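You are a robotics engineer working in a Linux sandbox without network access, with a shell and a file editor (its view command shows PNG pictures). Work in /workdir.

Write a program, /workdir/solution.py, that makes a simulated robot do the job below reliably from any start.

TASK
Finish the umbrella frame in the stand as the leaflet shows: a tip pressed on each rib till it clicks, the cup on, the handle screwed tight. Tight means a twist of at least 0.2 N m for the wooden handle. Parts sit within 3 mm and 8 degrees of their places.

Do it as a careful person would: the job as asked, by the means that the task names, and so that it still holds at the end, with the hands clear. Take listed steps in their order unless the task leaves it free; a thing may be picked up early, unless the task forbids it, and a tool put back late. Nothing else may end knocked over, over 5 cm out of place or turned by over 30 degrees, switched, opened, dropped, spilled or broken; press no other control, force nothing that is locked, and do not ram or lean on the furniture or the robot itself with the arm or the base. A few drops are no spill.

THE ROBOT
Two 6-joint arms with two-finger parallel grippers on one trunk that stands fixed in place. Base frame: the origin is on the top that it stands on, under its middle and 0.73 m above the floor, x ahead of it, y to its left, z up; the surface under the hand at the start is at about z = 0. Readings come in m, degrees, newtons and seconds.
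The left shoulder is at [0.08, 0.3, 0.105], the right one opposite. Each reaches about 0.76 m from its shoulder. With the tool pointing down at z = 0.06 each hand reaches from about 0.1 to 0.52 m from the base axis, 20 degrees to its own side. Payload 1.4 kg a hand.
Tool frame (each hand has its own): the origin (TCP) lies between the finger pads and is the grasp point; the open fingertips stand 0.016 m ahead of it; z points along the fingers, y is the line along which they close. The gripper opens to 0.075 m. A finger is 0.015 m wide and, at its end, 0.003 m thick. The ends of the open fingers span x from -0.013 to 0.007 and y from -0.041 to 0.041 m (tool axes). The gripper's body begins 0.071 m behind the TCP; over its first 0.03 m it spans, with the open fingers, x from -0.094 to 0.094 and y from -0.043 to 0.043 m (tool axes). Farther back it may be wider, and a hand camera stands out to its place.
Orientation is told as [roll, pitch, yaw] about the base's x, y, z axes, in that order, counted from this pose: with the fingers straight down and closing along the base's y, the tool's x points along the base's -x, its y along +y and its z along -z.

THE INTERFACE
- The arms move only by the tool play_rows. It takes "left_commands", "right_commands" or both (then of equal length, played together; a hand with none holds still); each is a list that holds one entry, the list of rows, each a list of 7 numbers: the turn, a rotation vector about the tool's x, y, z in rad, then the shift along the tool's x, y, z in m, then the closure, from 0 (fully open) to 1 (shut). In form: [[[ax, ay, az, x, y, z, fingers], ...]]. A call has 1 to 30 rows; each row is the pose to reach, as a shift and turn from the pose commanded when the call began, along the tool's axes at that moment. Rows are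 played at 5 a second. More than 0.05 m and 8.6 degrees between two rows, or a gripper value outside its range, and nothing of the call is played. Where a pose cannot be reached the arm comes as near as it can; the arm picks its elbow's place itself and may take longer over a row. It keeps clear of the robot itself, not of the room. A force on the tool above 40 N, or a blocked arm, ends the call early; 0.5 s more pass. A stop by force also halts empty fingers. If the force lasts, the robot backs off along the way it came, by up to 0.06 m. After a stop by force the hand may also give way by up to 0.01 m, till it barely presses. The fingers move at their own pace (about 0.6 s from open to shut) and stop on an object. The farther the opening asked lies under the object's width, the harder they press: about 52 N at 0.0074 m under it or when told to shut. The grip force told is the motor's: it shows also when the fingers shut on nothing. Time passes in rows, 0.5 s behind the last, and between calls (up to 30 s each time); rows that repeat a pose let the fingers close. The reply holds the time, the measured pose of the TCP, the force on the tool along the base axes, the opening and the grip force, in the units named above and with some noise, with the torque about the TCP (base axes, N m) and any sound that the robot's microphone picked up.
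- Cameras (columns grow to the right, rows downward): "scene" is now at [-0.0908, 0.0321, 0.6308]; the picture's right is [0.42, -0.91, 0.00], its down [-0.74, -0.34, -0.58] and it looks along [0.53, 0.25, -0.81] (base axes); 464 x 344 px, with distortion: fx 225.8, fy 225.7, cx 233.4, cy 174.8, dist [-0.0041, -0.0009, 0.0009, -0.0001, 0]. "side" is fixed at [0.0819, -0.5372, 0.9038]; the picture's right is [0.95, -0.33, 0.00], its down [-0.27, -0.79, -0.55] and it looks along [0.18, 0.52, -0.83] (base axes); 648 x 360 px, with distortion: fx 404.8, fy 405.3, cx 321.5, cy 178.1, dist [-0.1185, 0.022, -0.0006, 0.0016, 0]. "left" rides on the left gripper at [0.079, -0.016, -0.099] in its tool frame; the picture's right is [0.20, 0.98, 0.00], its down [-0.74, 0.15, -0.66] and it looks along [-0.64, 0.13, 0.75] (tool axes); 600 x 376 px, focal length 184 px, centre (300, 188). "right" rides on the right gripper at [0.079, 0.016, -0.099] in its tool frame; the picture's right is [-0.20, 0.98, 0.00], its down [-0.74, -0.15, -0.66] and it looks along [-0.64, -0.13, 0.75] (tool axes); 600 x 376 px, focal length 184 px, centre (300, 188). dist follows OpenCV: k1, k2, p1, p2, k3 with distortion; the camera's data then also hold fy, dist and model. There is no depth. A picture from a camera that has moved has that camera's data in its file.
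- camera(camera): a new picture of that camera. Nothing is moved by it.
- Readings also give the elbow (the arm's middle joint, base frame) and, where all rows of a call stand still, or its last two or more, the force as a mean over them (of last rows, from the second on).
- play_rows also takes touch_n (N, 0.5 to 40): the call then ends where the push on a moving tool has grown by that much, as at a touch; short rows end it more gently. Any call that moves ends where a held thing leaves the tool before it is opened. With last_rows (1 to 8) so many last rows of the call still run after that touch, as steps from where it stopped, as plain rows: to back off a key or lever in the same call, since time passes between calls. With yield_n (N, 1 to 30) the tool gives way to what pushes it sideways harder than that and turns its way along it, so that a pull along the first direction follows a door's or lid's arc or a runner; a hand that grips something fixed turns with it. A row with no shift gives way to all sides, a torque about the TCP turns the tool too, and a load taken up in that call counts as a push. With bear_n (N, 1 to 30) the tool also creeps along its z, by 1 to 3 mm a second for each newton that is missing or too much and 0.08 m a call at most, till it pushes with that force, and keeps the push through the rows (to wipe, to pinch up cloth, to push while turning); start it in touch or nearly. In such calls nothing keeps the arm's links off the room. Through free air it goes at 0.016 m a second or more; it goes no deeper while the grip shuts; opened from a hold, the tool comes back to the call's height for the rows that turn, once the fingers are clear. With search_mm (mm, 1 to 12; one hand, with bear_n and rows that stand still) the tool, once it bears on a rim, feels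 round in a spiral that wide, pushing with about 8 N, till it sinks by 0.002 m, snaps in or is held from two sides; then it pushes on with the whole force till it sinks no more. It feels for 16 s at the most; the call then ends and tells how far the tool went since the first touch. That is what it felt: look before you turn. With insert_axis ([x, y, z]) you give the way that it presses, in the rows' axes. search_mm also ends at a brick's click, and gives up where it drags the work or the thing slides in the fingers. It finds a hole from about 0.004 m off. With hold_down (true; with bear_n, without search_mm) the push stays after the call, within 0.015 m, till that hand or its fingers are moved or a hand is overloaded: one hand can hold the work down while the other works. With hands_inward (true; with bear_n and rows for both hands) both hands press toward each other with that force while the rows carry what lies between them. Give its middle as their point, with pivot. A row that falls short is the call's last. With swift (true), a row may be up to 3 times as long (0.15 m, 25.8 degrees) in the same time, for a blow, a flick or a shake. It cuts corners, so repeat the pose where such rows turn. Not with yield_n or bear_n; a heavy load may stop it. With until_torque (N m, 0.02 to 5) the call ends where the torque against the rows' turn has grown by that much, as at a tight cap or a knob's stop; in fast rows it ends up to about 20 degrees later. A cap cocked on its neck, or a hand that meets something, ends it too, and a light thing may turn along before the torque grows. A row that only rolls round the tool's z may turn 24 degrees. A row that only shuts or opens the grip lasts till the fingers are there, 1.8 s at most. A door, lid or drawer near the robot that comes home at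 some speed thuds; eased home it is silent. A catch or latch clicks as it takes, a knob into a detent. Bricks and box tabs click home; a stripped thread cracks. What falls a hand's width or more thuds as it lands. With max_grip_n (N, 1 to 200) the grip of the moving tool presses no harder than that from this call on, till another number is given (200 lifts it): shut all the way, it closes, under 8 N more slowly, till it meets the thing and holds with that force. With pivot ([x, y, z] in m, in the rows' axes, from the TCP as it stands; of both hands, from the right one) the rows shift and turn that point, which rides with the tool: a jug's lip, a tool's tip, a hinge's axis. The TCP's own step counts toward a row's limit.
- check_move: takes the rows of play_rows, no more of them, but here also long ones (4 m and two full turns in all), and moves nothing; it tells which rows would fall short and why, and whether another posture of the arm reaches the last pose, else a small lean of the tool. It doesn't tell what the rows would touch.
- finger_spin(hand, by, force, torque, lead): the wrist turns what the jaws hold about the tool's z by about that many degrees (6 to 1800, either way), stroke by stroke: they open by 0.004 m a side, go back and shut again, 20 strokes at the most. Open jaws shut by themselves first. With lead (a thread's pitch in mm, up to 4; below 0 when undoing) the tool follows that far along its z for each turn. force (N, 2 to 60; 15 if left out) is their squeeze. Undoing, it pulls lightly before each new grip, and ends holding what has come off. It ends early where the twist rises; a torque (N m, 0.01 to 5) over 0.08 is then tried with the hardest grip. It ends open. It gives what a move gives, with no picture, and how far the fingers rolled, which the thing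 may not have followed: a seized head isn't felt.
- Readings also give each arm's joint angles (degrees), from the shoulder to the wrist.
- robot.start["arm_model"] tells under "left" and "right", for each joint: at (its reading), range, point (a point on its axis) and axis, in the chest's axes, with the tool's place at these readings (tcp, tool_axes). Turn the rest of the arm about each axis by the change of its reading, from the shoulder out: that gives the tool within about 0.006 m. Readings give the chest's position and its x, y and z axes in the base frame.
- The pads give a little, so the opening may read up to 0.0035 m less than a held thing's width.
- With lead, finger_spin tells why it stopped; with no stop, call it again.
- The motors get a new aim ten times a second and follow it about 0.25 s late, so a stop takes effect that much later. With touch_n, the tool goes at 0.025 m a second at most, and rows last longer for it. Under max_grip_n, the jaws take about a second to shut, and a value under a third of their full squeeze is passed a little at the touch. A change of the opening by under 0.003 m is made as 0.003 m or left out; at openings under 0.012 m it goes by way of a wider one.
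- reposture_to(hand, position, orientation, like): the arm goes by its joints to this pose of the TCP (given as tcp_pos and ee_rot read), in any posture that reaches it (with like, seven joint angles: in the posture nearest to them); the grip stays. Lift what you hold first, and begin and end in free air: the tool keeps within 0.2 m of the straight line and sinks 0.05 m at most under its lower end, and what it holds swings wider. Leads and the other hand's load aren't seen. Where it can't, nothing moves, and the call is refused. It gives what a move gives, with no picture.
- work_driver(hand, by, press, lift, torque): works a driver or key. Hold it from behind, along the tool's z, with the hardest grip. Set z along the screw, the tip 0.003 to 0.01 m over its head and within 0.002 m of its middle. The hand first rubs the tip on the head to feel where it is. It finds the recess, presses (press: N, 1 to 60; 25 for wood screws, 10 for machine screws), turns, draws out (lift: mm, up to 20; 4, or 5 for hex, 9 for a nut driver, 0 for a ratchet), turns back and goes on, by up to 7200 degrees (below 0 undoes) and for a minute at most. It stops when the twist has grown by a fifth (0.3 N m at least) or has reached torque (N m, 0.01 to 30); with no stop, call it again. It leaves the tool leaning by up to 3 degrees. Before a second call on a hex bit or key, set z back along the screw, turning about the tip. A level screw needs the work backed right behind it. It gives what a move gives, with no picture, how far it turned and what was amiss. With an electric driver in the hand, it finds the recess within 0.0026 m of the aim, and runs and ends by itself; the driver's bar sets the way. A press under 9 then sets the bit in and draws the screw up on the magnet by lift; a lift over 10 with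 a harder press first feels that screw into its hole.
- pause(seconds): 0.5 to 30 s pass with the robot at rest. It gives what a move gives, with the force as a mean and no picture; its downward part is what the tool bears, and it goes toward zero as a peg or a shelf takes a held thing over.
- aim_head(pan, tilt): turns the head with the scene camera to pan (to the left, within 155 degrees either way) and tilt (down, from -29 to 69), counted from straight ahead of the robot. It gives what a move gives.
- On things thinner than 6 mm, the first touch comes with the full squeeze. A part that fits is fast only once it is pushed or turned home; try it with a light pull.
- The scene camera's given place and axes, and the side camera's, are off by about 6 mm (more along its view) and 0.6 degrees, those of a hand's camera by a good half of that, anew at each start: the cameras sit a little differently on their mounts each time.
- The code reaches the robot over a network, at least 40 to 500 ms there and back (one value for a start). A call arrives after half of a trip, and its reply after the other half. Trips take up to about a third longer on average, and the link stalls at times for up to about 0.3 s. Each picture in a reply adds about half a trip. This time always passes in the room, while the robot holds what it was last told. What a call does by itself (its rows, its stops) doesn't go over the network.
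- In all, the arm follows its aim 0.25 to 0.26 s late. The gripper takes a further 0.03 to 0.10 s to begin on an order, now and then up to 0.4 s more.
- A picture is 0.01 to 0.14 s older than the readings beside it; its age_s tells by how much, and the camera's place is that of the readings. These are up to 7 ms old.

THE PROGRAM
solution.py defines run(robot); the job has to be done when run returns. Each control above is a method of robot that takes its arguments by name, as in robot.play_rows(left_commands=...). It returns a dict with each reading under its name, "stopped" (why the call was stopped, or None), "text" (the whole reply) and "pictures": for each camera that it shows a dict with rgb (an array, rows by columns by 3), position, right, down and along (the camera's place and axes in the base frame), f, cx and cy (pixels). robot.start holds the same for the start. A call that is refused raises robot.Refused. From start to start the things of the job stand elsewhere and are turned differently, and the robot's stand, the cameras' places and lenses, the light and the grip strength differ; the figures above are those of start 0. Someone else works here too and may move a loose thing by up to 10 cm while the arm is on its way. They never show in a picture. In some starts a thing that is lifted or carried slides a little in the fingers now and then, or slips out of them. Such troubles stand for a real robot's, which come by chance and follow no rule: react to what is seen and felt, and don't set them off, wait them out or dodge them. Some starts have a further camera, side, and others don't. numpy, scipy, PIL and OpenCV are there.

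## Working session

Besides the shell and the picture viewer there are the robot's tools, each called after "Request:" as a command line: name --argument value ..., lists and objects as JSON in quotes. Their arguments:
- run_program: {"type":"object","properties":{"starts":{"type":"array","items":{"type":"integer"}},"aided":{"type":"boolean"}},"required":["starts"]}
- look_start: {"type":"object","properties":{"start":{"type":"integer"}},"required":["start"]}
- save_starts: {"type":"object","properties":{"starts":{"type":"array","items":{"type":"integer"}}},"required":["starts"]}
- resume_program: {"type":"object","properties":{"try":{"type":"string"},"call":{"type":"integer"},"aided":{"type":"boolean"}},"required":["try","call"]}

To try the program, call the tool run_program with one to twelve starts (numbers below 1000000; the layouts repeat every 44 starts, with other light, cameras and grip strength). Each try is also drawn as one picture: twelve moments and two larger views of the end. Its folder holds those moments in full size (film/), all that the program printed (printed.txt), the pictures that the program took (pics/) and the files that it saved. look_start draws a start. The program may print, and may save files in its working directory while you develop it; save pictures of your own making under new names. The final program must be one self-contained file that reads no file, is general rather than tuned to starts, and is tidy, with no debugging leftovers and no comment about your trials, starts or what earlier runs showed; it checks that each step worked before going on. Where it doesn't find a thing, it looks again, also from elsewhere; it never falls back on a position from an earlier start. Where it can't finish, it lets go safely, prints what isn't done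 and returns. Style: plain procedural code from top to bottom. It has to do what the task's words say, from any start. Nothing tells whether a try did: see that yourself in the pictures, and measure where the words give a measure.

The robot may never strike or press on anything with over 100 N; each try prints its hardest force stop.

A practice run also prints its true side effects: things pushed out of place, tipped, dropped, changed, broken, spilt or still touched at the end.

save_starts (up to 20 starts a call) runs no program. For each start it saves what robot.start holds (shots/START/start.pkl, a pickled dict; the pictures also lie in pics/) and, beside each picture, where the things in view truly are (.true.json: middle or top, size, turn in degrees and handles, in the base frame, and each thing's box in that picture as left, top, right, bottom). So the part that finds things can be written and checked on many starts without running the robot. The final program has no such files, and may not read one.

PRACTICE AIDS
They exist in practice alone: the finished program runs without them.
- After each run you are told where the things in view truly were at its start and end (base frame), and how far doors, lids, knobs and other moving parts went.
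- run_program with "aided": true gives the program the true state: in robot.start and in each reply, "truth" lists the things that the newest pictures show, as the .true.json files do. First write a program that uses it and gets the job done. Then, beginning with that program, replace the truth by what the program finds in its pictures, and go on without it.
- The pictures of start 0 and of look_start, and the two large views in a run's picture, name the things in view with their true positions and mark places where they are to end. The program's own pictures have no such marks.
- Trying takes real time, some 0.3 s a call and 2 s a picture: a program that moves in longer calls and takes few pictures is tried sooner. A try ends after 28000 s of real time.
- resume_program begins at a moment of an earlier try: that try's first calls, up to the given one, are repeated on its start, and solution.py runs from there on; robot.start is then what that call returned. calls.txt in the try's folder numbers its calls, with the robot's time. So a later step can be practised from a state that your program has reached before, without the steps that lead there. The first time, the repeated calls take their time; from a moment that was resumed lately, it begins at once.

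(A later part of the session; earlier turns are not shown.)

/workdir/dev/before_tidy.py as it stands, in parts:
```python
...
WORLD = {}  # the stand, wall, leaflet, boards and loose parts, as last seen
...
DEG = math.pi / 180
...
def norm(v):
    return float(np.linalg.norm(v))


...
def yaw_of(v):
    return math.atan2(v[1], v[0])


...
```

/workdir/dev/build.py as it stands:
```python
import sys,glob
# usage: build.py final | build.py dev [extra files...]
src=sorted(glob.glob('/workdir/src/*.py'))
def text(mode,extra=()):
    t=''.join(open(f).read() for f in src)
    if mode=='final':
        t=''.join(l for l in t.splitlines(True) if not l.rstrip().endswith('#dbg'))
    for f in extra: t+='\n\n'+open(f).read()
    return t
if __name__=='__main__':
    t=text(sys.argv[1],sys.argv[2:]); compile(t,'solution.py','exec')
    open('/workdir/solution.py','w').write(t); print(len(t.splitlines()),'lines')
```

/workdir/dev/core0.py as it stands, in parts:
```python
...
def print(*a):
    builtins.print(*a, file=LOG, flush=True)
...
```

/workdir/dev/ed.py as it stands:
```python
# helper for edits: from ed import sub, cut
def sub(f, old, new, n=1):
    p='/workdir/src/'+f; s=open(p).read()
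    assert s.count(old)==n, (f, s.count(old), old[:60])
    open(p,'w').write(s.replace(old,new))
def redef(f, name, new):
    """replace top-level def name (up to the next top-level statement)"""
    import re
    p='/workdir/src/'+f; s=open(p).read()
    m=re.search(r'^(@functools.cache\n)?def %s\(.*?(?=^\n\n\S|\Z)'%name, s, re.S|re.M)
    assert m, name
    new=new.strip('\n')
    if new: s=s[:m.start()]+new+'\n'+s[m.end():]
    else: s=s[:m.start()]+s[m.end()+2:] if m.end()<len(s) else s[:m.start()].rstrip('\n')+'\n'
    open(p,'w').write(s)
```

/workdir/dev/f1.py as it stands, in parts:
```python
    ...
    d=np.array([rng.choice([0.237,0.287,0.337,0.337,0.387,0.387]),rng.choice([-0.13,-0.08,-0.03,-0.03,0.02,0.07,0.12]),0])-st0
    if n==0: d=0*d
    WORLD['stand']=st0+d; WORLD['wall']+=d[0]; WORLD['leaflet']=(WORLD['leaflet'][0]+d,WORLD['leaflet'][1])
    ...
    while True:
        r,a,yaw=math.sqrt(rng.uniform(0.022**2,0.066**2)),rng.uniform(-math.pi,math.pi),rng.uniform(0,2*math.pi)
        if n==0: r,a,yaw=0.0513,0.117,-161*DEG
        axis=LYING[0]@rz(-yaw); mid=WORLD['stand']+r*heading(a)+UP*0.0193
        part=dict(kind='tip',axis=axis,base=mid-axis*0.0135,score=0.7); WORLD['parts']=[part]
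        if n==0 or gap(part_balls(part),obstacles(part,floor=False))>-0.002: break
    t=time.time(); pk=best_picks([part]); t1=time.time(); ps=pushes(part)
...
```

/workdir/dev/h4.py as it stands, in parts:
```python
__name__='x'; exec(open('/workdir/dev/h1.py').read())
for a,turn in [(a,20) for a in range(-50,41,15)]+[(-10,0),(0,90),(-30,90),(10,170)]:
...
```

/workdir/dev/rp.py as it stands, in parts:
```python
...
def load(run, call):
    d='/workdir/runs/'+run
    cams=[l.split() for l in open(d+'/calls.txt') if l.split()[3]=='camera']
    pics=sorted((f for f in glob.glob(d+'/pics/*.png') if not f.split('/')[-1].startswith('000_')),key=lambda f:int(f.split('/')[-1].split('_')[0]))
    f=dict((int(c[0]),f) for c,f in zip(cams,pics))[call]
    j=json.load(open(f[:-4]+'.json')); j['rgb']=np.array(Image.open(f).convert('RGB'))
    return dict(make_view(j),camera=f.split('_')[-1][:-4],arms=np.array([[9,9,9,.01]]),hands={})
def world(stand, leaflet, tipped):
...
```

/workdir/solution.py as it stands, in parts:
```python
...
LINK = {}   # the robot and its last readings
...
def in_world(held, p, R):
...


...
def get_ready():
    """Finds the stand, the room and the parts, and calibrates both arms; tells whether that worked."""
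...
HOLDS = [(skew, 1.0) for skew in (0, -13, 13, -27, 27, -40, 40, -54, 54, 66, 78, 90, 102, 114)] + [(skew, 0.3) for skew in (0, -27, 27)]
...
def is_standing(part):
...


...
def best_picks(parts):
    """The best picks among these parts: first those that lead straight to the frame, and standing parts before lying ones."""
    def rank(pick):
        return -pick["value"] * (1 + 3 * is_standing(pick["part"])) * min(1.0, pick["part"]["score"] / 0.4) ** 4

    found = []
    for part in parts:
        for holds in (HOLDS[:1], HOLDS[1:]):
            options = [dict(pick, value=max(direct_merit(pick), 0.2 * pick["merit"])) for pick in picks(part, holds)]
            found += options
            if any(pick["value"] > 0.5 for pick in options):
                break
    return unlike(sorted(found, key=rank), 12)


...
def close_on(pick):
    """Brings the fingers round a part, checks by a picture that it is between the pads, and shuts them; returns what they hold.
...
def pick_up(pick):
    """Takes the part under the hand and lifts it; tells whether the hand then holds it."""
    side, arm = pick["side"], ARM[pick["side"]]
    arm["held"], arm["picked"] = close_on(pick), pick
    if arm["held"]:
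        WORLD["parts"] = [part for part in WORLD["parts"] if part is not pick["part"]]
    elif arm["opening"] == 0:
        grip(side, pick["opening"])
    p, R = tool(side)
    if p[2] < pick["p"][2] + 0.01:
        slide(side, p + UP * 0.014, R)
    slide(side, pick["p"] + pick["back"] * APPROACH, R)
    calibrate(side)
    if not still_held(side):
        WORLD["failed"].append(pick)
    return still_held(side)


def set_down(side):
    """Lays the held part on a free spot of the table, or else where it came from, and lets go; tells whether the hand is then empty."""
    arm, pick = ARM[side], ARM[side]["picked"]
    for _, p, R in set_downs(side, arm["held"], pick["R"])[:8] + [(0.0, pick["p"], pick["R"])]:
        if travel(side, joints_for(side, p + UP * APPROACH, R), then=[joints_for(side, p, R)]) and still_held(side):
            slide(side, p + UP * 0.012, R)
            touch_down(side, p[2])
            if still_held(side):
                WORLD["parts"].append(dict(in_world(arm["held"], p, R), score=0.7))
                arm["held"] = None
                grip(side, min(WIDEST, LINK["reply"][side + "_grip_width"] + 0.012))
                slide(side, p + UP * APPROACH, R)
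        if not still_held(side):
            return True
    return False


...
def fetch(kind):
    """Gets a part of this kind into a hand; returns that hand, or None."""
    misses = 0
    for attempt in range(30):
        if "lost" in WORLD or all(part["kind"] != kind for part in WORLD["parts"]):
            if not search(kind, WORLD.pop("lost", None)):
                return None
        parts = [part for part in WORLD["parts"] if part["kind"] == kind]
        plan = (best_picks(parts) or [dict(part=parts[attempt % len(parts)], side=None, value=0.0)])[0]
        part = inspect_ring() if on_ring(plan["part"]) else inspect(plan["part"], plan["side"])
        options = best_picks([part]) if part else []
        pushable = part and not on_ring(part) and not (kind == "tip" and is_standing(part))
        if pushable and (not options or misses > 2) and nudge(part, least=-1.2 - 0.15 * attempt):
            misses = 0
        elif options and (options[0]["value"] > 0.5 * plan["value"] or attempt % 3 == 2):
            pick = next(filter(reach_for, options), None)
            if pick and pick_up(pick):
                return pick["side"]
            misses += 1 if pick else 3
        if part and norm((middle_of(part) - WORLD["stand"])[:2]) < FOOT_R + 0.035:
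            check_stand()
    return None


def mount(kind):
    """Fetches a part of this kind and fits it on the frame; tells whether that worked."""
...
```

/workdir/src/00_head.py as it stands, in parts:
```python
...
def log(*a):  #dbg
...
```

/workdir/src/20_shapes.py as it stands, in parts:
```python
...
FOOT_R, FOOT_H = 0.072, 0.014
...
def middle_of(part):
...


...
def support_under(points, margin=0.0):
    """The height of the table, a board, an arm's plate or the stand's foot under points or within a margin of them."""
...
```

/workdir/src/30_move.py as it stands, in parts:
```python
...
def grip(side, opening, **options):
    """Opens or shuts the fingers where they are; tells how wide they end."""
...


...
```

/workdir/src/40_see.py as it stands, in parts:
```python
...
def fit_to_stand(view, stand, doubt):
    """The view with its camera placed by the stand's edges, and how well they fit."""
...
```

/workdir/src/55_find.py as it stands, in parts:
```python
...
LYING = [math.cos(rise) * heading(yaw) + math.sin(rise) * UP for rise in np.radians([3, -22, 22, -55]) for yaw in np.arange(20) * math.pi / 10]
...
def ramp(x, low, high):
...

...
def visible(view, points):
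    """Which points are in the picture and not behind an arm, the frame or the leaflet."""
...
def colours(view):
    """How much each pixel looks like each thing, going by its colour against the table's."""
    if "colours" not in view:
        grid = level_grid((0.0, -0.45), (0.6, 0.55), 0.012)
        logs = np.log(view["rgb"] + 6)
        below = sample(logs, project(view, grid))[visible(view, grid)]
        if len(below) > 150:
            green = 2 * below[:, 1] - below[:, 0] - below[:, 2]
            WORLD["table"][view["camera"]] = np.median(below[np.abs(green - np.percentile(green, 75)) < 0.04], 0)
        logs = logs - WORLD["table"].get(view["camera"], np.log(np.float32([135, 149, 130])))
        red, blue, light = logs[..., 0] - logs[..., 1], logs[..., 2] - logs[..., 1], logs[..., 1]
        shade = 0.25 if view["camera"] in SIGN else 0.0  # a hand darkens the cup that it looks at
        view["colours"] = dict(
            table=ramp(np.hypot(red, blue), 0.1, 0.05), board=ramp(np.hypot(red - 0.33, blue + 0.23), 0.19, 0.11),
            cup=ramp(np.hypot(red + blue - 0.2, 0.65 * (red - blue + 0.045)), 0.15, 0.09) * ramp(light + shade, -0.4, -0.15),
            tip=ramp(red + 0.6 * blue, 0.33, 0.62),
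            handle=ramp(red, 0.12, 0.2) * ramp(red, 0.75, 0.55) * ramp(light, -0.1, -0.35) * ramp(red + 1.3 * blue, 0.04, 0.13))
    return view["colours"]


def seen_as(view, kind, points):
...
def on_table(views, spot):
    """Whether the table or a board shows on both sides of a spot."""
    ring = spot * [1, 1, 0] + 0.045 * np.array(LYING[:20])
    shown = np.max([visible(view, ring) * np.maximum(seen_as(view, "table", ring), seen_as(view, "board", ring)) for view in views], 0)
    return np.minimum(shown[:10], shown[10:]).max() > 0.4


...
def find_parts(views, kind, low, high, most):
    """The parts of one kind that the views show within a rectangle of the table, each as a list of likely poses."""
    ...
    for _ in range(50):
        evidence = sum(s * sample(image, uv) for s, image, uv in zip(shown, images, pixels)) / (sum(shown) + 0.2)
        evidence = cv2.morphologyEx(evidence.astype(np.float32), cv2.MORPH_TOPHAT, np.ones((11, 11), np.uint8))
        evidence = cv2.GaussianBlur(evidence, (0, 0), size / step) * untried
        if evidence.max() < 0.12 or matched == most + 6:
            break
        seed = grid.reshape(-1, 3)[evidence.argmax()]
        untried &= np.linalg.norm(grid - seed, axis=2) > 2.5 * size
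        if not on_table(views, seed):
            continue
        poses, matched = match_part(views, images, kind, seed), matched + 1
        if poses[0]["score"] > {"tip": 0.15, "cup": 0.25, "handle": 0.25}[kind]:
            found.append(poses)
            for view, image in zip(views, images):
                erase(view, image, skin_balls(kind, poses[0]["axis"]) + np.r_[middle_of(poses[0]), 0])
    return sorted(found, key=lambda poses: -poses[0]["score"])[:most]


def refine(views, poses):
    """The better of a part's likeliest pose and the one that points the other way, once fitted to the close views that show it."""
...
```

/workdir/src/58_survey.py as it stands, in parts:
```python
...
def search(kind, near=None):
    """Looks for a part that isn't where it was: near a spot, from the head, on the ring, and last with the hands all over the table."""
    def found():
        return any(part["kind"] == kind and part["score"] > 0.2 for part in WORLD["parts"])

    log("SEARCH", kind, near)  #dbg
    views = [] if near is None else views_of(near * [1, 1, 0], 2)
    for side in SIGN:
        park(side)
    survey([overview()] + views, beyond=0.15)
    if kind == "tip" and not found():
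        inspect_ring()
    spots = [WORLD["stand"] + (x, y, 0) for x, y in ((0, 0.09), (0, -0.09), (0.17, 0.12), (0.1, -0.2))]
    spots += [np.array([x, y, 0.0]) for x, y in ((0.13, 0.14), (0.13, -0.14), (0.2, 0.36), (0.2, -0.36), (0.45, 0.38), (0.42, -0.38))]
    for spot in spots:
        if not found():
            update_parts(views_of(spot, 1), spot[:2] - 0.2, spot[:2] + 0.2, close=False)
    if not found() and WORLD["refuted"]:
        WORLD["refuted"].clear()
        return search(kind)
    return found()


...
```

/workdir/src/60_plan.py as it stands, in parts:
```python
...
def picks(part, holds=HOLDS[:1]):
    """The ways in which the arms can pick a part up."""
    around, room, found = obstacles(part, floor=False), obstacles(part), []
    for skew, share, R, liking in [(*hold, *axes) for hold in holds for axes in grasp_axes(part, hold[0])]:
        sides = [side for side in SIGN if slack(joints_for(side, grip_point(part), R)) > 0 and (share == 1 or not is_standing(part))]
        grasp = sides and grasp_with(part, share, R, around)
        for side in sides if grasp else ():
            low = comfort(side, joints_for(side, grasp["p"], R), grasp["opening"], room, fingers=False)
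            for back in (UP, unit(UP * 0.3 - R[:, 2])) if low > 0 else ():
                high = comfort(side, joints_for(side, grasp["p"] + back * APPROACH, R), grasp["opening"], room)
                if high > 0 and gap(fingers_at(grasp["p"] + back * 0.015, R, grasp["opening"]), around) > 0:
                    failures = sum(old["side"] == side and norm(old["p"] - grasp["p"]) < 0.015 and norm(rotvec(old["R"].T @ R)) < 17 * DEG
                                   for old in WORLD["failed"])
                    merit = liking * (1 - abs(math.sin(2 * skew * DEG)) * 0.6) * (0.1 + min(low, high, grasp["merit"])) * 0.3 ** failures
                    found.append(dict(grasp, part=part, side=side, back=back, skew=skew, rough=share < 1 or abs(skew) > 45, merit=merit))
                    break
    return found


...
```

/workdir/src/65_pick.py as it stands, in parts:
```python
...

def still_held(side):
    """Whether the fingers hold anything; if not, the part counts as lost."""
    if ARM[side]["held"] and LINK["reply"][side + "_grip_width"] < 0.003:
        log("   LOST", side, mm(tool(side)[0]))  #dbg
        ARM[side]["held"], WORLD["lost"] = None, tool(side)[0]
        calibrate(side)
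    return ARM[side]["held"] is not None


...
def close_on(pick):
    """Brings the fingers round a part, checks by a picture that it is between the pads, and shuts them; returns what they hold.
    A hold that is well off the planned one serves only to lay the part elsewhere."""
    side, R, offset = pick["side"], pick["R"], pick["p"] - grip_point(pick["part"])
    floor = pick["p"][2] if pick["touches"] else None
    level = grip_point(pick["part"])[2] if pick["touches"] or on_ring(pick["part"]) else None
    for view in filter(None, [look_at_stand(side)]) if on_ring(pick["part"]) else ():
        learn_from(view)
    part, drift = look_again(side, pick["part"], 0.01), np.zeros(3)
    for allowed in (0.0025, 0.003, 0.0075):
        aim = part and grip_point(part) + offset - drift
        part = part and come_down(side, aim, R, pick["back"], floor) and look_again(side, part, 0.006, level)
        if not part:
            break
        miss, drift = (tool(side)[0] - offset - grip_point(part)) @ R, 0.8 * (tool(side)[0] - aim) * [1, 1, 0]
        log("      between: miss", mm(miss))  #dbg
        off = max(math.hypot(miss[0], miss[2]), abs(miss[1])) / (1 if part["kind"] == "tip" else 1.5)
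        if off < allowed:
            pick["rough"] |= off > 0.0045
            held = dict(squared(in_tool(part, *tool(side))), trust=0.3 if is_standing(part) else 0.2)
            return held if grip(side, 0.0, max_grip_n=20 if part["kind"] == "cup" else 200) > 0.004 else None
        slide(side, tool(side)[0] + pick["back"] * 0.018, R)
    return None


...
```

```bash
cd /workdir; python3 - <<'P'
import sys
sys.path.insert(0,'/workdir/dev')
from ed import sub
sub('55_find.py','''            table=ramp(np.hypot(red, blue), 0.1, 0.05), board=''','''            ground=ramp(np.hypot(red + blue, 0.4 * (red - blue)), 0.14, 0.07),  # the table in warmer or cooler light, too
            table=ramp(np.hypot(red, blue), 0.1, 0.05), board=''')
sub('55_find.py','''    """Whether the table or a board shows on both sides of a spot."""
    ring = spot * [1, 1, 0] + 0.045 * np.array(LYING[:20])
    shown = np.max([visible(view, ring) * np.maximum(seen_as(view, "table", ring), seen_as(view, "board", ring)) for view in views], 0)
    return np.minimum(shown[:10], shown[10:]).max() > 0.4
''','''    """Whether a spot is on the stand's foot, or the table or a board shows on both sides of it."""
    ring = spot * [1, 1, 0] + 0.045 * np.array(LYING[:20])
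    shown = np.max([visible(view, ring) * np.maximum(seen_as(view, "ground", ring), seen_as(view, "board", ring)) for view in views], 0)
    return norm((spot - WORLD["stand"])[:2]) < FOOT_R or np.minimum(shown[:10], shown[10:]).max() > 0.4
''')
sub('55_find.py','''        if not on_table(views, seed):
            continue
''','''        if not on_table(views, seed) or (kind != "tip" and support_under(seed, -0.02) == FOOT_H):
            continue
''')
P
python3 dev/build.py final; cat > dev/rp2.py <<'P'
exec(open('/workdir/dev/rp.py').read().split("if __name__")[0])
import time
run='061_start140'; world((0.389,0.122),(0.55,0.05),[0,1,2,3,5,6,7])
WORLD['table']['left']=WORLD['table']['right']=np.log(np.float32([135,149,130]))
def V(c):
    v=load(run,c); f,s=fit_to_stand(v,WORLD['stand'],(0.012,0.06)); return f if s>0.15 else v
vs={c:V(c) for c in (452,455,458,461,465,468,471,474,477,521,545,551)}
for cs,close in (((452,455),1),((458,461,465),0),((468,471),1),((474,477),1),((465,),0),((521,),0),((545,),0),((551,),0),((461,468),1)):
    views=[vs[c] for c in cs]; f=find_parts(views,'tip',np.array([0.33,0.06]),np.array([0.5,0.22]),2)
    f=[refine(views,p) if close else p[0] for p in f]
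    print(cs,[(np.round(middle_of(p),3),round(yaw_of(p['axis'])/DEG),round(p['axis'][2],2),round(p['score'],2)) for p in f])
P
python3 dev/rp2.py; python3 dev/rp.py 2>&1 | head -11 | cut -c1-70; sed -n '/^def support_under/,/^def gap/p' src/20_shapes.py
```

```text
2290 lines
(452, 455) [(array([0.407, 0.134, 0.019]), -11, np.float64(0.05), 0.45)]
(458, 461, 465) [(array([0.404, 0.133, 0.019]), 162, np.float64(0.05), 0.5)]
(468, 471) [(array([0.407, 0.132, 0.019]), -11, np.float64(0.05), 0.76)]
(474, 477) [(array([0.408, 0.137, 0.019]), -10, np.float64(0.05), 0.72)]
(465,) []
(521,) [(array([0.413, 0.131, 0.019]), 0, np.float64(0.05), 0.76)]
(545,) [(array([0.398, 0.14 , 0.019]), -54, np.float64(0.05), 0.21)]
(551,) [(array([0.414, 0.136, 0.019]), -144, np.float64(0.05), 0.69)]
(461, 468) [(array([0.407, 0.134, 0.019]), -10, np.float64(0.06), 0.79)]
061_start135 437 [ 0.195 -0.113  0.005] on_table True vis 20 sum [-0.0
061_start135 437 [ 0.406 -0.231  0.005] on_table True vis 20 sum [-0. 
061_start135 440 [ 0.195 -0.112  0.005] on_table True vis 15 sum [-0.0
061_start135 440 [-0.049 -0.197  0.005] on_table False vis 10 sum [0.0
061_start135 459 [ 0.195 -0.112  0.005] on_table True vis 20 sum [-0.0
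061_start135 459 [ 0.398 -0.23   0.005] on_table True vis 20 sum [-0. 
061_start135 462 [ 0.194 -0.112  0.005] on_table True vis 16 sum [-0.0
061_start135 462 [-0.05  -0.204  0.005] on_table False vis 10 sum [0.0
061_start135 479 [ 0.195 -0.112  0.005] on_table True vis 20 sum [-0. 
061_start135 479 [ 0.397 -0.227  0.005] on_table True vis 20 sum [0.  
061_start135 485 [ 0.195 -0.105  0.005] on_table True vis 20 sum [-0.0
def support_under(points, margin=0.0):
    """The height of the table, a board, an arm's plate or the stand's foot under points or within a margin of them."""
    height = FOOT_H * (np.linalg.norm((points - WORLD["stand"])[..., :2], axis=-1) < FOOT_R + margin)
    for board in WORLD["boards"] + PLATES:
        local = (points - board["centre"]) @ rz(board["yaw"])
        height = np.maximum(height, board["top"] * ((np.abs(local[..., :2]) - np.array(board["size"]) / 2).max(-1) < margin))
    return height


def frame_balls(skip=None):
    """The ribs, the stud and what is already on them; skip names a rib's number or "stud"."""
    balls = [np.array([(*(top_of(k) - UP * d), 0.002) for d in (0.002, 0.008, 0.014, 0.02)]) for k in range(8) if k != skip]
    balls += [part_balls(seated("tip", k)) for k in WORLD["tipped"] if k != skip]
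    if skip != "stud":
        balls.append([(*(WORLD["stand"] + UP * z), r) for z, r in ((0.166, 0.008), (0.183, 0.009), (0.196, 0.005), (0.206, 0.005))])
        balls += [part_balls(seated(kind, "stud")) for kind in WORLD["on stud"]]
    return np.vstack(balls)


def board_pegs(board):
    if board["size"] == BOARD_SIZES[0]:
        spots = [(x, y, 0.018, 0.002) for x in (-0.075, -0.025, 0.025, 0.075) for y in (-0.03, 0.03)]
    else:
        spots = [(0.04, 0.0, 0.019, 0.006)]
    return np.array([(*(board["centre"] + rz(board["yaw"]) @ s[:3]), s[3]) for s in spots])


def obstacles(skip=None, floor=True, arm=None):
    """What there is to keep clear of, as solids and balls: all but skip, with or without what parts lie on, and an arm."""
    stand = WORLD["stand"]
    solids = [cone(stand, 0.008, 0.37, RING_TOP), leaflet_solid(), solid([heading(math.pi)], [heading(0) * WORLD["wall"]])]
    posts = [(*(spot + UP * z), 0.004) for spot in post_spots() for z in np.arange(0.02, 0.15, 0.011)]
    balls = [posts + np.r_[stand, 0], frame_balls(skip), *map(board_pegs, WORLD["boards"])]
    balls += [part_balls(part) for part in WORLD["parts"] if part is not skip]
    if floor:
        balls.append(RING + np.r_[stand, 0])
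        solids += [solid([UP], [0 * UP]), cone(stand, FOOT_R, 0.0, FOOT_H)]
        solids += [block(b["centre"], b["yaw"], *b["size"], b["top"]) for b in WORLD["boards"] + PLATES]
    if arm:
        whole = arm_balls(arm, joints_now(arm), ARM[arm]["opening"], ARM[arm]["held"])
        balls.append(np.vstack([whole[:FINGER_BALLS:4], whole[FINGER_BALLS:]]) + [0, 0, 0, 0.012])
    return np.array(solids), np.vstack(balls)


def apart(balls, others):
    return float((cdist(balls[:, :3], others[:, :3]) - others[:, 3] - balls[:, 3:]).min())


def gap(balls, room):
```

```bash
cd /workdir; python3 - <<'P'
import sys
sys.path.insert(0,'/workdir/dev')
from ed import sub
sub('55_find.py','''    """Whether a spot is on the stand's foot, or the table or a board shows on both sides of it."""''','''    """Whether the table or a board shows on both sides of a spot."""''')
sub('55_find.py','''    return norm((spot - WORLD["stand"])[:2]) < FOOT_R or np.minimum''','''    return np.minimum''')
sub('55_find.py','''        if not on_table(views, seed) or (kind != "tip" and support_under(seed, -0.02) == FOOT_H):
''','''        if not (on_table(views, seed) or (kind == "tip" and support_under(seed) == FOOT_H)):
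''')
sub('58_survey.py','''((0, 0.09), (0, -0.09), (0.17, 0.12), (0.1, -0.2))''','''((0.02, 0.04), (0.02, -0.04), (0, 0.09), (0, -0.09), (0.17, 0.12), (0.1, -0.2))''')
sub('65_pick.py','''    A hold that is well off the planned one serves only to lay the part elsewhere."""''','''    A hold that is well off the planned one serves only to lay the part elsewhere, and is kept light lest the part spring out."""''')
sub('65_pick.py','''            return held if grip(side, 0.0, max_grip_n=20 if part["kind"] == "cup" else 200) > 0.004 else None''',
'''            return held if grip(side, 0.0, max_grip_n=SQUEEZE[part["kind"]][bool(pick["rough"])]) > 0.004 else None''')
sub('65_pick.py','''def still_held(side):''','''# The grip force for fitting a part, and for only laying it elsewhere.
SQUEEZE = {"tip": (200, 5), "cup": (20, 20), "handle": (200, 200)}


def still_held(side):''')
sub('60_plan.py','''                    found.append(dict(grasp, part=part, side=side, back=back, skew=skew, rough=share < 1 or abs(skew) > 45, merit=merit))''',
'''                    rough = share < 1 or abs(skew) > 45 or (part["kind"] == "tip" and (abs(skew) > 20 or grasp["merit"] < 0.1))
                    found.append(dict(grasp, part=part, side=side, back=back, skew=skew, rough=rough, merit=merit))''')
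P
head -12 src/65_pick.py; sed -e 's/if n==0: d=0\*d/if n<2: d=np.array([0.389,0.122,0])-st0/' -e 's/if n==0: r,a,yaw=0.0513,0.117,-161\*DEG/if n<2: r,a,yaw=0.0216,0.59,-10*DEG/' -e 's/if n==0 or gap/if n<2 or gap/' -e 's/0.022\*\*2,0.066\*\*2/0.016**2,0.032**2/' dev/f1.py > dev/f2.py; cat dev/lib.py | head -20; cd dev; timeout 200 python3 f2.py 1 8
```

```text
# ---------------------------------------------------------------- picking up and setting down

# The grip force for fitting a part, and for only laying it elsewhere.
SQUEEZE = {"tip": (200, 5), "cup": (20, 20), "handle": (200, 200)}


def still_held(side):
    """Whether the fingers hold anything; if not, the part counts as lost."""
    if ARM[side]["held"] and LINK["reply"][side + "_grip_width"] < 0.003:
        log("   LOST", side, mm(tool(side)[0]))  #dbg
import sys,os,glob,json
sys.path.insert(0,'/workdir/dev')
from sheet import sheet
from truths import things
for _f in sorted(glob.glob('/workdir/src/*.py')): exec(compile(open(_f).read(),_f,'exec'))
def log(*a): print(*a)
WORLD.update({"turn":0.0,"tipped":set(),"on stud":[],"parts":[],"boards":[]})
def runlog(run):
    return pickle.load(open(glob.glob(f'/workdir/runs/{run}*')[0]+'/log.pkl' if '_' not in run else f'/workdir/runs/{run}/log.pkl','rb'))
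def restore(e):
    _restore(e)
    for a in ARM.values(): a.setdefault("trail",[])
def _restore(e):
    a,w=pickle.loads(e['state']); ARM.clear(); ARM.update(a); WORLD.clear(); WORLD.update({"turn":0.0}); WORLD.update(w)
def logview(L,i):
    e=L[i]; c=list(e['pictures'])[0]; v=make_view(e['pictures'][c]); v['raw']=np.asarray(e['pictures'][c]['rgb']); v['cam']=v['camera']=c; v['n']=i; v['arms']=e.get('arms'); v['hands']=e.get('hands',{}); v['truth']=e.get('truth')
    if 'view' in e: v['p'],v['R']=e['view']; v['tool']=e['tool']; v['q']=e.get('q'); v['side']=c
    return v
def logviews(L): return {i:logview(L,i) for i,e in enumerate(L) if e['tag'].startswith('picture')}
def crop(v,c,half,k,pts=(),gamma=1.0,img=None,col=(0,255,255)):
0 [0.39 0.12] r 22 a 34 picks 0  pushes 4 ('left', np.float64(-0.55), array([ 15.3, -12.9,   0. ]), 61) 1 6
1 [0.39 0.12] r 22 a 34 picks 0  pushes 2 ('left', np.float64(-0.67), array([ 26.8, -22.5,   0. ]), 67) 1 7
2 [ 0.34 -0.03] r 25 a -132 picks 0  pushes 7 ('right', np.float64(0.97), array([-28.7,  20. ,   0. ]), 61) 1 11
3 [ 0.39 -0.08] r 29 a 15 picks 0  pushes 2 ('left', np.float64(-0.51), array([ 12.8, -15.4,   0. ]), 64) 1 7
4 [ 0.39 -0.08] r 32 a 6 picks 0  pushes 0  0 5
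5 [0.34 0.02] r 29 a 41 picks 0  pushes 6 ('left', np.float64(0.06), array([17.4, -9.9,  0. ]), 53) 1 7
6 [ 0.34 -0.13] r 26 a -15 picks 0  pushes 0  0 5
7 [0.34 0.02] r 30 a 33 picks 0  pushes 7 ('left', np.float64(-0.32), array([ 15. , -13.2,   0. ]), 52) 1 8
[0.   0.75] 0.75
```

```bash
cd /workdir; cat dev/y10.py; sed -n 160,200p src/30_move.py; sed -n '/^def fit(/,$p' src/70_fit.py | cut -c1-170
```

```text
def assemble():
    get_ready(); mount("tip")
    """Takes the arm to these joint values, clear of everything, if it can go on from there; tells whether it arrived."""
    if any(q is None for q in (goal, *then)):
        return False
    arm, other = ARM[side], OTHER[side]
    opening = arm["opening"] if opening is None else opening
    near_base = norm((fk(side, goal)[0] - arm_base(other))[:2]) < 0.17
    blocked = min(apart(arm_balls(side, q, opening), arm_balls(other, joints_now(other), ARM[other]["opening"])) for q in (goal, *then)) < 0.03
    back_out(side)
    anchor(side)
    if opening < arm["opening"] - 0.005:
        grip(side, opening)
    for attempt in range(4):
        if (near_base or blocked or attempt == 1) and make_room:
            park(other, TURNED_AWAY if near_base else PARKED)
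        start, room, before, verdict = joints_now(side), obstacles(arm=other), arm["opening"], None
        arm["opening"] = opening
        way = next(filter(None, (find_way(side, start, goal, room, attempt > 1, *effort) for effort in EFFORTS)), None)
        if way:
            poses = through(side, led(side, [start] + way))
            verdict = reachable(side, poses, [fk(side, q) for q in (goal, *then)])
            if verdict:
                arm["trail"] += [start] + way
                return play(side, poses + poses[-1:])
        else: log("   NO WAY", side, np.degrees(goal))  #dbg
        arm["opening"] = before
        if verdict is None and (attempt or not make_room or is_parked(other)):
            break
    return False


def slide(side, p, R, step=0.012):
    """Takes the tool along a straight line."""
    p0, R0 = tool(side)
    turn = rotvec(R @ R0.T)
    n = math.ceil(max(norm(p - p0) / step, norm(turn) / (5 * DEG), 1))
    line = [joints_for(side, p0 + (p - p0) * k / n, rot(turn * k / n) @ R0) for k in range(n + 1)]
    if any(q is None for q in line):
        return False
    points = led(side, line)[1::2]
    return play(side, through(side, points + points[-1:]))

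def fit(side, target, yaw):
    """Puts the held part on the frame and lets go, and presses a tip again if it stands proud; tells whether the part is there."""
    kind = ARM[side]["held"]["kind"]
    if not put_on(side, target, yaw):
        return False
    for attempt in range(4):
        height = release(side, kind, target)
        if height is None:
            WORLD["tipped"].discard(target)
            WORLD["lost"] = top_of(target)
            return False
        WORLD.pop("lost", None)
        if kind != "tip":
            WORLD["on stud"].append(kind)
            return True
        WORLD["tipped"].add(target)
        if height < PROUD:
            return True
        side = attempt < 3 and regrip(target, SHAPES["tip"]["seat"] + height)
        if not side:
            break
        press(side, target, PRESSES)
    WORLD["proud"].append(target)
    return True
```

```bash
cd /workdir; python3 - <<'P'
import sys
sys.path.insert(0,'/workdir/dev')
from ed import sub
sub('30_move.py','''        grip(side, opening)
    for attempt''','''        grip(side, opening, max_grip_n=200)
    for attempt''')
P
cat > dev/y11.py <<'P'
def assemble():
    get_ready()
    for n in range(2):
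        lying = [p for p in WORLD["parts"] if p["kind"] == "tip" and not is_standing(p)]
        WORLD["focus"] = middle_of(min(lying, key=lambda p: norm(middle_of(p) - WORLD["stand"])))
        WORLD["force"] = 3 * n
        mount("tip")
P
cat > dev/mk11.sh <<'Q'
cd /workdir; python3 dev/build.py dev dev/y11.py; python3 - <<'P'
s=open('/workdir/solution.py').read()
def rep(a,b):
    global s
    assert s.count(a)==1,a
    s=s.replace(a,b)
old='        parts = [part for part in WORLD["parts"] if part["kind"] == kind]\n'
rep(old,old+'        parts = [min(parts, key=lambda p: norm(middle_of(p) - WORLD["focus"]) + is_standing(p))]; WORLD["focus"] = middle_of(parts[0])\n')
rep('                WORLD["parts"].append(dict(in_world(arm["held"], p, R), score=0.7))\n','                WORLD["parts"].append(dict(in_world(arm["held"], p, R), score=0.7)); WORLD["focus"] = p; WORLD["force"] = max(0, WORLD["force"] - 1)\n')
rep('for holds in (HOLDS[:1], HOLDS[1:]):','for holds in ((HOLDS[:1], HOLDS[1:]), (HOLDS[3:7],), (HOLDS[9:14],), (HOLDS[7:9] + HOLDS[14:],))[WORLD.get("force", 0)]:')
rep('''    arm["held"], arm["picked"] = close_on(pick), pick
''','''    arm["held"], arm["picked"] = close_on(pick), pick
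    log("   GRIP rough", pick["rough"], bool(arm["held"]), LINK["reply"][side + "_grip_width"], LINK["reply"][side + "_grasp_force"])
''')
open('/workdir/solution.py','w').write(s)
P
Q
sh dev/mk11.sh
```

```text
2392 lines
```

Request:
run_program --starts '[140,135,117,114]' --aided true

```text
start 140: the program ran to its end; ended at 801 s after 433 calls; force stops 0; side effects: none; picture: runs/062_start140/film.png
truly, at the start (base frame, m): silver tip cup middle [0.512, 0.139, 0.008], turned -177.0 degrees; red rib tip middle [0.594, 0.127, 0.005], turned -124.0 degrees; red rib tip middle [0.231, 0.058, 0.005], turned -113.0 degrees; red rib tip middle [0.362, 0.35, 0.026], turned -90.0 degrees; red rib tip middle [0.362, 0.29, 0.026], turned -90.0 degrees; red rib tip middle [0.412, 0.35, 0.026], turned -90.0 degrees; red rib tip middle [0.412, 0.29, 0.026], turned -90.0 degrees; red rib tip middle [0.471, 0.171, 0.005], turned -149.0 degrees; red rib tip middle [0.544, 0.149, 0.005], turned -113.0 degrees; wooden handle middle [0.237, -0.088, 0.015], turned -123.0 degrees; tip board middle [0.387, 0.32, 0.01], turned -90.0 degrees; frame stand middle [0.387, 0.12, 0.105], turned -90.0 degrees; handle board middle [0.398, -0.076, 0.012], turned -88.0 degrees; tipping leaflet middle [0.616, -0.155, 0.133], turned -86.0 degrees
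truly, at the end (base frame, m): silver tip cup middle [0.51, 0.138, 0.008], turned -176.0 degrees; red rib tip middle [0.594, 0.127, 0.005], turned -124.0 degrees; red rib tip middle [0.231, 0.058, 0.005], turned -113.0 degrees; red rib tip middle [0.362, 0.35, 0.026], turned -90.0 degrees; red rib tip middle [0.362, 0.29, 0.026], turned -90.0 degrees; red rib tip middle [0.412, 0.35, 0.026], turned -90.0 degrees; red rib tip middle [0.412, 0.29, 0.026], turned -90.0 degrees; red rib tip middle [0.429, 0.072, 0.186], turned 92.0 degrees; red rib tip middle [0.386, 0.057, 0.186], turned 135.0 degrees; wooden handle middle [0.237, -0.088, 0.015], turned -123.0 degrees
Not done: 6 of the tips; the cup; the handle; screwing the handle tight.

start 135: the program ran to its end; ended at 570 s after 302 calls; force stops 0; side effects: none; picture: runs/062_start135/film.png
truly, at the start (base frame, m): silver tip cup middle [0.272, -0.12, 0.008], turned -99.0 degrees; red rib tip middle [0.433, 0.142, 0.005], turned -36.0 degrees; red rib tip middle [0.233, 0.08, 0.005], turned -54.0 degrees; red rib tip middle [0.362, 0.1, 0.026], turned -90.0 degrees; red rib tip middle [0.362, 0.04, 0.026], turned -90.0 degrees; red rib tip middle [0.412, 0.1, 0.026], turned -90.0 degrees; red rib tip middle [0.412, 0.04, 0.026], turned -90.0 degrees; red rib tip middle [0.376, -0.211, 0.005], turned 130.0 degrees; red rib tip middle [0.556, -0.096, 0.005], turned 157.0 degrees; wooden handle middle [0.456, -0.288, 0.015], turned -50.0 degrees; handle board middle [0.372, -0.333, 0.012], turned -100.0 degrees; frame stand middle [0.387, -0.13, 0.105], turned -90.0 degrees; tipping leaflet middle [0.616, -0.39, 0.133], turned -86.0 degrees; tip board middle [0.387, 0.07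, 0.01], turned -90.0 degrees
truly, at the end (base frame, m): silver tip cup middle [0.272, -0.12, 0.008], turned -99.0 degrees; red rib tip middle [0.233, 0.08, 0.005], turned -54.0 degrees; red rib tip middle [0.429, -0.173, 0.186], turned -179.0 degrees; red rib tip middle [0.387, -0.19, 0.186], turned -40.0 degrees; wooden handle middle [0.456, -0.288, 0.015], turned -50.0 degrees
Not done: 6 of the tips; the cup; the handle; screwing the handle tight.

start 117: the program ran to its end; ended at 464 s after 275 calls; force stops 0; side effects: none; picture: runs/062_start117/film.png
truly, at the start (base frame, m): silver tip cup middle [0.157, 0.008, 0.008], turned -140.0 degrees; red rib tip middle [0.306, 0.247, 0.005], turned 80.0 degrees; red rib tip middle [0.376, 0.034, 0.005], turned 134.0 degrees; red rib tip middle [0.262, 0.2, 0.026], turned -90.0 degrees; red rib tip middle [0.262, 0.14, 0.026], turned -90.0 degrees; red rib tip middle [0.312, 0.2, 0.026], turned -90.0 degrees; red rib tip middle [0.312, 0.14, 0.026], turned -90.0 degrees; red rib tip middle [0.28, 0.096, 0.005], turned -176.0 degrees; red rib tip middle [0.433, 0.192, 0.005], turned 164.0 degrees; wooden handle middle [0.335, -0.155, 0.024], turned 42.0 degrees; tipping leaflet middle [0.523, -0.309, 0.133], turned -87.0 degrees; handle board middle [0.263, -0.212, 0.012], turned -73.0 degrees; tip board middle [0.287, 0.17, 0.01], turned -90.0 degrees; frame stand middle [0.287, -0.03, 0.105], turned -90.0 degrees
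truly, at the end (base frame, m): silver tip cup middle [0.157, 0.008, 0.008], turned -140.0 degrees; red rib tip middle [0.306, 0.247, 0.005], turned 80.0 degrees; red rib tip middle [0.329, -0.072, 0.186], turned -161.0 degrees; red rib tip middle [0.262, 0.201, 0.026], turned -90.0 degrees; red rib tip middle [0.262, 0.141, 0.026], turned -90.0 degrees; red rib tip middle [0.312, 0.201, 0.026], turned -90.0 degrees; red rib tip middle [0.312, 0.141, 0.026], turned -90.0 degrees; red rib tip middle [0.425, 0.242, 0.005], turned 122.0 degrees; red rib tip middle [0.287, -0.09, 0.186], turned -13.0 degrees; wooden handle middle [0.335, -0.155, 0.024], turned 42.0 degrees
Not done: 6 of the tips; the cup; the handle; screwing the handle tight.

start 114: the program ran to its end; ended at 537 s after 276 calls; force stops 0; side effects: none; picture: runs/062_start114/film.png
truly, at the start (base frame, m): silver tip cup middle [0.356, -0.239, 0.008], turned 60.0 degrees; red rib tip middle [0.232, 0.118, 0.005], turned -134.0 degrees; red rib tip middle [0.58, 0.144, 0.005], turned -40.0 degrees; red rib tip middle [0.362, 0.25, 0.026], turned -90.0 degrees; red rib tip middle [0.362, 0.19, 0.026], turned -90.0 degrees; red rib tip middle [0.412, 0.25, 0.026], turned -90.0 degrees; red rib tip middle [0.412, 0.19, 0.026], turned -90.0 degrees; red rib tip middle [0.249, 0.036, 0.005], turned -178.0 degrees; red rib tip middle [0.207, 0.124, 0.005], turned 71.0 degrees; wooden handle middle [0.508, -0.004, 0.015], turned -99.0 degrees; tip board middle [0.387, 0.22, 0.01], turned -90.0 degrees; handle board middle [0.373, -0.157, 0.012], turned -98.0 degrees; tipping leaflet middle [0.624, -0.249, 0.133], turned -92.0 degrees; frame stand middle [0.387, 0.02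, 0.105], turned -90.0 degrees
truly, at the end (base frame, m): silver tip cup middle [0.356, -0.239, 0.008], turned 60.0 degrees; red rib tip middle [0.387, -0.04, 0.186], turned -100.0 degrees; red rib tip middle [0.249, 0.036, 0.005], turned -178.0 degrees; red rib tip middle [0.344, -0.022, 0.186], turned 80.0 degrees; wooden handle middle [0.508, -0.004, 0.015], turned -99.0 degrees
Not done: 6 of the tips; the cup; the handle; screwing the handle tight.
```

```bash
cd /workdir/dev; for s in 140 135 117 114; do echo "--- $s"; P="PICK|===|LOST|SEARCH|SET DOWN|NUDGE|STOP|STAND|Error|GRIP" W=135 ./sm2 062 $s; done
```

```text
--- 140
[51] PICK tip [472. 170. 5.] yaw 31 s0.72 f0.40 err [-3.4 -0.8 0.1] 85 left m0.18 d0.00 skew 66 lean 75 open 33.0 back True
[64] GRIP rough True True 0.0269 3.2
[66] SET DOWN left [217.9 160.8 17.4]
[81] PICK tip [218. 158. 5.] yaw 6 s0.76 f0.39 err [-1.7 -2. 0.1] 85 right m0.71 d0.71 skew 0 lean 102 open 31.6 back True
[97] GRIP rough False True 0.0099 50.9
[119] STOP stopped in row 8 (right hand): the arm was blocked; the commanded pose is now the measured one []
[125] === MOUNTED tip 7
[136] NUDGE tip [546. 149. 5.] yaw 66 s0.72 f0.40 err [-2.7 -0.5 -0. ] 85 left 2.03 [ 8.9 59.3 0. ] [0. 0. 1.]
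[154] SEARCH tip [0.5527 0.1961 0.005 ]
[171] PICK tip [532. 158. 5.] yaw 111 s0.52 f0.23 err [-2.5 1.9 0.1] 85 left m0.17 d0.00 skew -54 lean 110 open 37.1 back True
[175] GRIP rough True False 0.0371 0.1
[183] PICK tip [532. 157. 5.] yaw 112 s0.56 f0.25 err [-2.3 1. -0. ] 85 left m0.05 d0.00 skew -54 lean 109 open 33.1 back True
[187] GRIP rough True False 0.0333 0.1
[194] NUDGE tip [535. 157. 5.] yaw 127 s0.54 f0.24 err [0.6 1.3 0.2] 85 left 2.21 [-36.7 47.5 0. ] [0. 0. 1.]
[212] SEARCH tip [0.5055 0.1954 0.0052]
[230] PICK tip [530. 156. 5.] yaw 140 s0.48 f0.23 err [-1.5 1.4 0.2] 86 left m0.06 d0.00 skew -54 lean 80 open 27.1 back True
[241] GRIP rough True True 0.0105 9.2
[243] SET DOWN left [189.6 -60. 15.5]
[259] PICK tip [173. -69. 5.] yaw 52 s0.77 f0.39 err [-4.3 0.7 0.1] 85 right m1.10 d0.00 skew 90 lean -5 open 48.6 back True
[270] GRIP rough True True 0.0265 5.8
[272] SET DOWN right [138.7 -92.4 17.9]
[286] PICK tip [140. -92. 5.] yaw 145 s0.78 f0.41 err [-2.8 0.3 -0. ] 85 right m0.57 d0.00 skew 27 lean -91 open 38.6 back True
[297] GRIP rough True True 0.0303 2.9
[299] LOST right [133.2 -91.4 59.5]
[299] SEARCH tip [ 0.1332 -0.0914 0.0595]
[320] PICK tip [141. -96. 5.] yaw 146 s0.72 f0.36 err [-2.3 -4.5 0.3] 85 left m0.53 d0.00 skew 27 lean -82 open 38.7 back True
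[331] GRIP rough True True 0.0102 19.7
[333] SET DOWN left [ 147.8 -111. 16.2]
[350] PICK tip [ 133. -114. 5.] yaw 15 s0.72 f0.49 err [-5.3 -1.3 -0. ] 85 right m1.10 d1.10 skew 0 lean 82 open 31.6 back True
[362] GRIP rough False True 0.0099 51.0
[390] STOP stopped in row 8 (right hand): the arm was blocked; the commanded pose is now the measured one []
[395] STOP stopped in row 28 (right hand): the arm was blocked; the commanded pose is now the measured one []
[398] STAND -4.0 [ 2.2 -2.7 -0. ]
[405] REGRIP left 6 0.49 yaw 324 lean 40 180.4
[429] === MOUNTED tip 6
--- 135
[48] PICK tip [ 374. -211. 5.] yaw -49 s0.72 f0.50 err [-4.3 -0.4 0.2] 85 right m0.18 d0.18 skew 0 lean 82 open 17.6 back False
[59] GRIP rough False True 0.0096 58.8
[96] STOP stopped in row 8 (right hand): the arm was blocked; the commanded pose is now the measured one []
[102] === MOUNTED tip 7
[113] PICK tip [560. -94. 6.] yaw -22 s0.76 f0.43 err [1.2 1. 0.5] 85 right m0.31 d0.00 skew 0 lean 111 open 31.6 back False
[134] GRIP rough True True 0.0104 8.1
[136] SET DOWN right [204. -72.3 19.4]
[138] STOP stopped in row 18 (right hand): the held thing left the tool; the commanded pose is now the measured one []
[138] LOST right [381.5 7.6 189.3]
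[138] SEARCH tip [0.3815 0.0076 0.1893]
[157] PICK tip [469. -7. 5.] yaw 168 s0.73 f0.42 err [0. 1.4 0.1] 85 right m0.72 d0.00 skew 0 lean -62 open 23.6 back True
[169] GRIP rough True True 0.0081 5.8
[171] SET DOWN right [ 219.6 -151.5 17.7]
[189] PICK tip [ 215. -156. 5.] yaw 150 s0.70 f0.35 err [-1.6 -4.3 0.3] 85 left m0.55 d0.00 skew 102 lean -75 open 48.2 back True
[209] GRIP rough True True 0.0265 3.9
[211] SET DOWN left [172.5 -64. 18.6]
[227] PICK tip [174. -60. 5.] yaw 145 s0.81 f0.51 err [0.1 4. 0.4] 85 right m0.57 d0.00 skew -27 lean 82 open 36.4 back True
[238] GRIP rough True True 0.0112 4.0
[240] SET DOWN right [155.9 -57.1 15.7]
[254] PICK tip [146. -56. 5.] yaw 2 s0.78 f0.56 err [-1.6 4. 0.3] 85 right m1.10 d1.10 skew 0 lean 82 open 31.6 back True
[265] GRIP rough False True 0.0096 59.3
[290] STOP stopped in row 7 (right hand): the arm was blocked; the commanded pose is now the measured one []
[296] === MOUNTED tip 6
--- 117
[54] PICK tip [374. 32. 5.] yaw -47 s0.77 f0.43 err [-7.6 -0.4 0.1] 85 right m0.26 d0.26 skew 0 lean 62 open 31.6 back True
[70] GRIP rough False True 0.0096 57.7
[98] STOP stopped in row 7 (right hand): the arm was blocked; the commanded pose is now the measured one []
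[104] === MOUNTED tip 7
[120] PICK tip [279. 95. 5.] yaw -61 s0.64 f0.34 err [-6.4 0.3 0.2] 86 left m0.12 d0.00 skew -54 lean 120 open 37.1 back False
[133] GRIP rough True True 0.0104 6.5
[135] SET DOWN left [453.1 207.6 17.6]
[149] PICK tip [453. 207. 5.] yaw 61 s0.75 f0.32 err [-6. 0.4 0. ] 85 left m0.17 d0.00 skew 114 lean 105 open 33.0 back True
[162] GRIP rough True False 0.0 44.6
[171] PICK tip [435. 193. 5.] yaw -16 s0.80 f0.35 err [-3.6 1.8 -0.1] 85 left m1.10 d0.00 skew 90 lean -5 open 48.6 back True
[185] GRIP rough True True 0.0264 8.8
[187] SET DOWN left [365.9 350.1 18.2]
[201] PICK tip [368. 352. 5.] yaw 90 s0.80 f0.32 err [-7.1 2.3 0. ] 85 left m0.57 d0.00 skew -27 lean 81 open 36.4 back True
[212] GRIP rough True True 0.0104 7.2
[214] SET DOWN left [380.4 345.4 16.2]
[228] PICK tip [380. 355. 5.] yaw -108 s0.82 f0.33 err [-7.2 2. -0.1] 85 left m1.03 d1.03 skew 0 lean 72 open 31.6 back True
[240] GRIP rough False True 0.0096 58.0
[263] STOP stopped in row 7 (left hand): the arm was blocked; the commanded pose is now the measured one []
[269] === MOUNTED tip 6
--- 114
[54] PICK tip [233. 118. 5.] yaw 45 s0.71 f0.49 err [-2.5 -0.8 0.1] 85 right m0.95 d0.95 skew 0 lean 102 open 31.6 back True
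[75] GRIP rough False True 0.0096 50.2
[99] STOP stopped in row 8 (right hand): the arm was blocked; the commanded pose is now the measured one []
[105] === MOUNTED tip 6
[112] PICK tip [208. 122. 5.] yaw -108 s0.79 f0.50 err [-2.1 -2.7 0.1] 85 left m1.10 d0.00 skew 0 lean 82 open 31.6 back True
[123] GRIP rough True True 0.0075 38.2
[125] SET DOWN left [192.9 130.3 17. ]
[142] PICK tip [192. 129. 5.] yaw -109 s0.67 f0.39 err [-1.3 1.4 0.3] 85 left m0.95 d0.00 skew 90 lean 15 open 48.6 back True
[155] GRIP rough True False 0.0 32.7
[164] PICK tip [220. 135. 5.] yaw -167 s0.71 f0.44 err [-1.8 -1. -0.1] 85 left m0.81 d0.00 skew 90 lean 35 open 48.6 back True
[175] GRIP rough True True 0.0101 3.9
[177] SET DOWN left [209.2 102.5 18.1]
[191] PICK tip [231. 97. 5.] yaw 163 s0.75 f0.48 err [-2.3 -0.8 -0.1] 85 left m0.53 d0.00 skew 27 lean 71 open 36.4 back True
[202] GRIP rough True True 0.0104 6.2
[204] SET DOWN left [220.4 255.2 16. ]
[219] PICK tip [210. 238. 5.] yaw 59 s0.71 f0.55 err [-4.4 -0.5 0. ] 85 left m1.10 d1.10 skew 0 lean 82 open 31.6 back True
[239] GRIP rough False True 0.0096 50.1
[272] === MOUNTED tip 5
```

```bash
cd /workdir; python3 - <<'P'
import sys
sys.path.insert(0,'/workdir/dev')
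from ed import sub
sub('65_pick.py','(200, 5)','(200, 10)')
sub('60_plan.py','''                    rough = share < 1 or abs(skew) > 45 or (part["kind"] == "tip" and (abs(skew) > 20 or grasp["merit"] < 0.1))
                    found.append(dict(grasp, part=part, side=side, back=back, skew=skew, rough=rough, merit=merit))''',
'''                    hold = dict(skew=skew, rough=share < 1 or abs(skew) > 45, shaky=abs(skew) > 20 or grasp["merit"] < 0.3)
                    found.append(dict(grasp, **hold, part=part, side=side, back=back, merit=merit))''')
sub('65_pick.py','''            pick["rough"] |= off > 0.0045
''','''            pick["rough"] |= off > 0.0045 or (pick["shaky"] and part["kind"] == "tip" and not is_standing(part))
''')
sub('65_pick.py','''    A hold that is well off the planned one serves only to lay the part elsewhere, and is kept light lest the part spring out."""''',
'''    A shaky hold, or one well off the planned one, serves only to lay the part elsewhere; it is kept light lest a tip spring out."""''')
P
python3 dev/build.py final; python3 - <<'P'
import glob,cv2,numpy as np
for run,lo,hi,out in (('061_start142',640,1130,'a'),('061_start133',470,720,'b')):
    d='/workdir/runs/'+run
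    cams=[l.split() for l in open(d+'/calls.txt') if l.split()[3]=='camera']
    pics=sorted((f for f in glob.glob(d+'/pics/*.png') if not f.split('/')[-1].startswith('000_')),key=lambda f:int(f.split('/')[-1].split('_')[0]))
    sel=[(c,f) for c,f in zip(cams,pics) if lo<=int(c[0])<=hi]; sel=[sel[i] for i in np.unique(np.linspace(0,len(sel)-1,35).astype(int))]; ims=[]
    for c,f in sel:
        im=cv2.resize(cv2.imread(f),(280,175),interpolation=cv2.INTER_AREA); cv2.putText(im,f'{c[0]} {f.split("_")[-1][0]}',(5,16),0,0.5,(0,255,255),2); ims.append(im)
    ims+=[ims[0]*0]*(-len(ims)%5)
    cv2.imwrite(f'/workdir/dev/{out}.png',np.vstack([np.hstack(ims[i:i+5]) for i in range(0,len(ims),5)]))
P
```

```text
2295 lines
```

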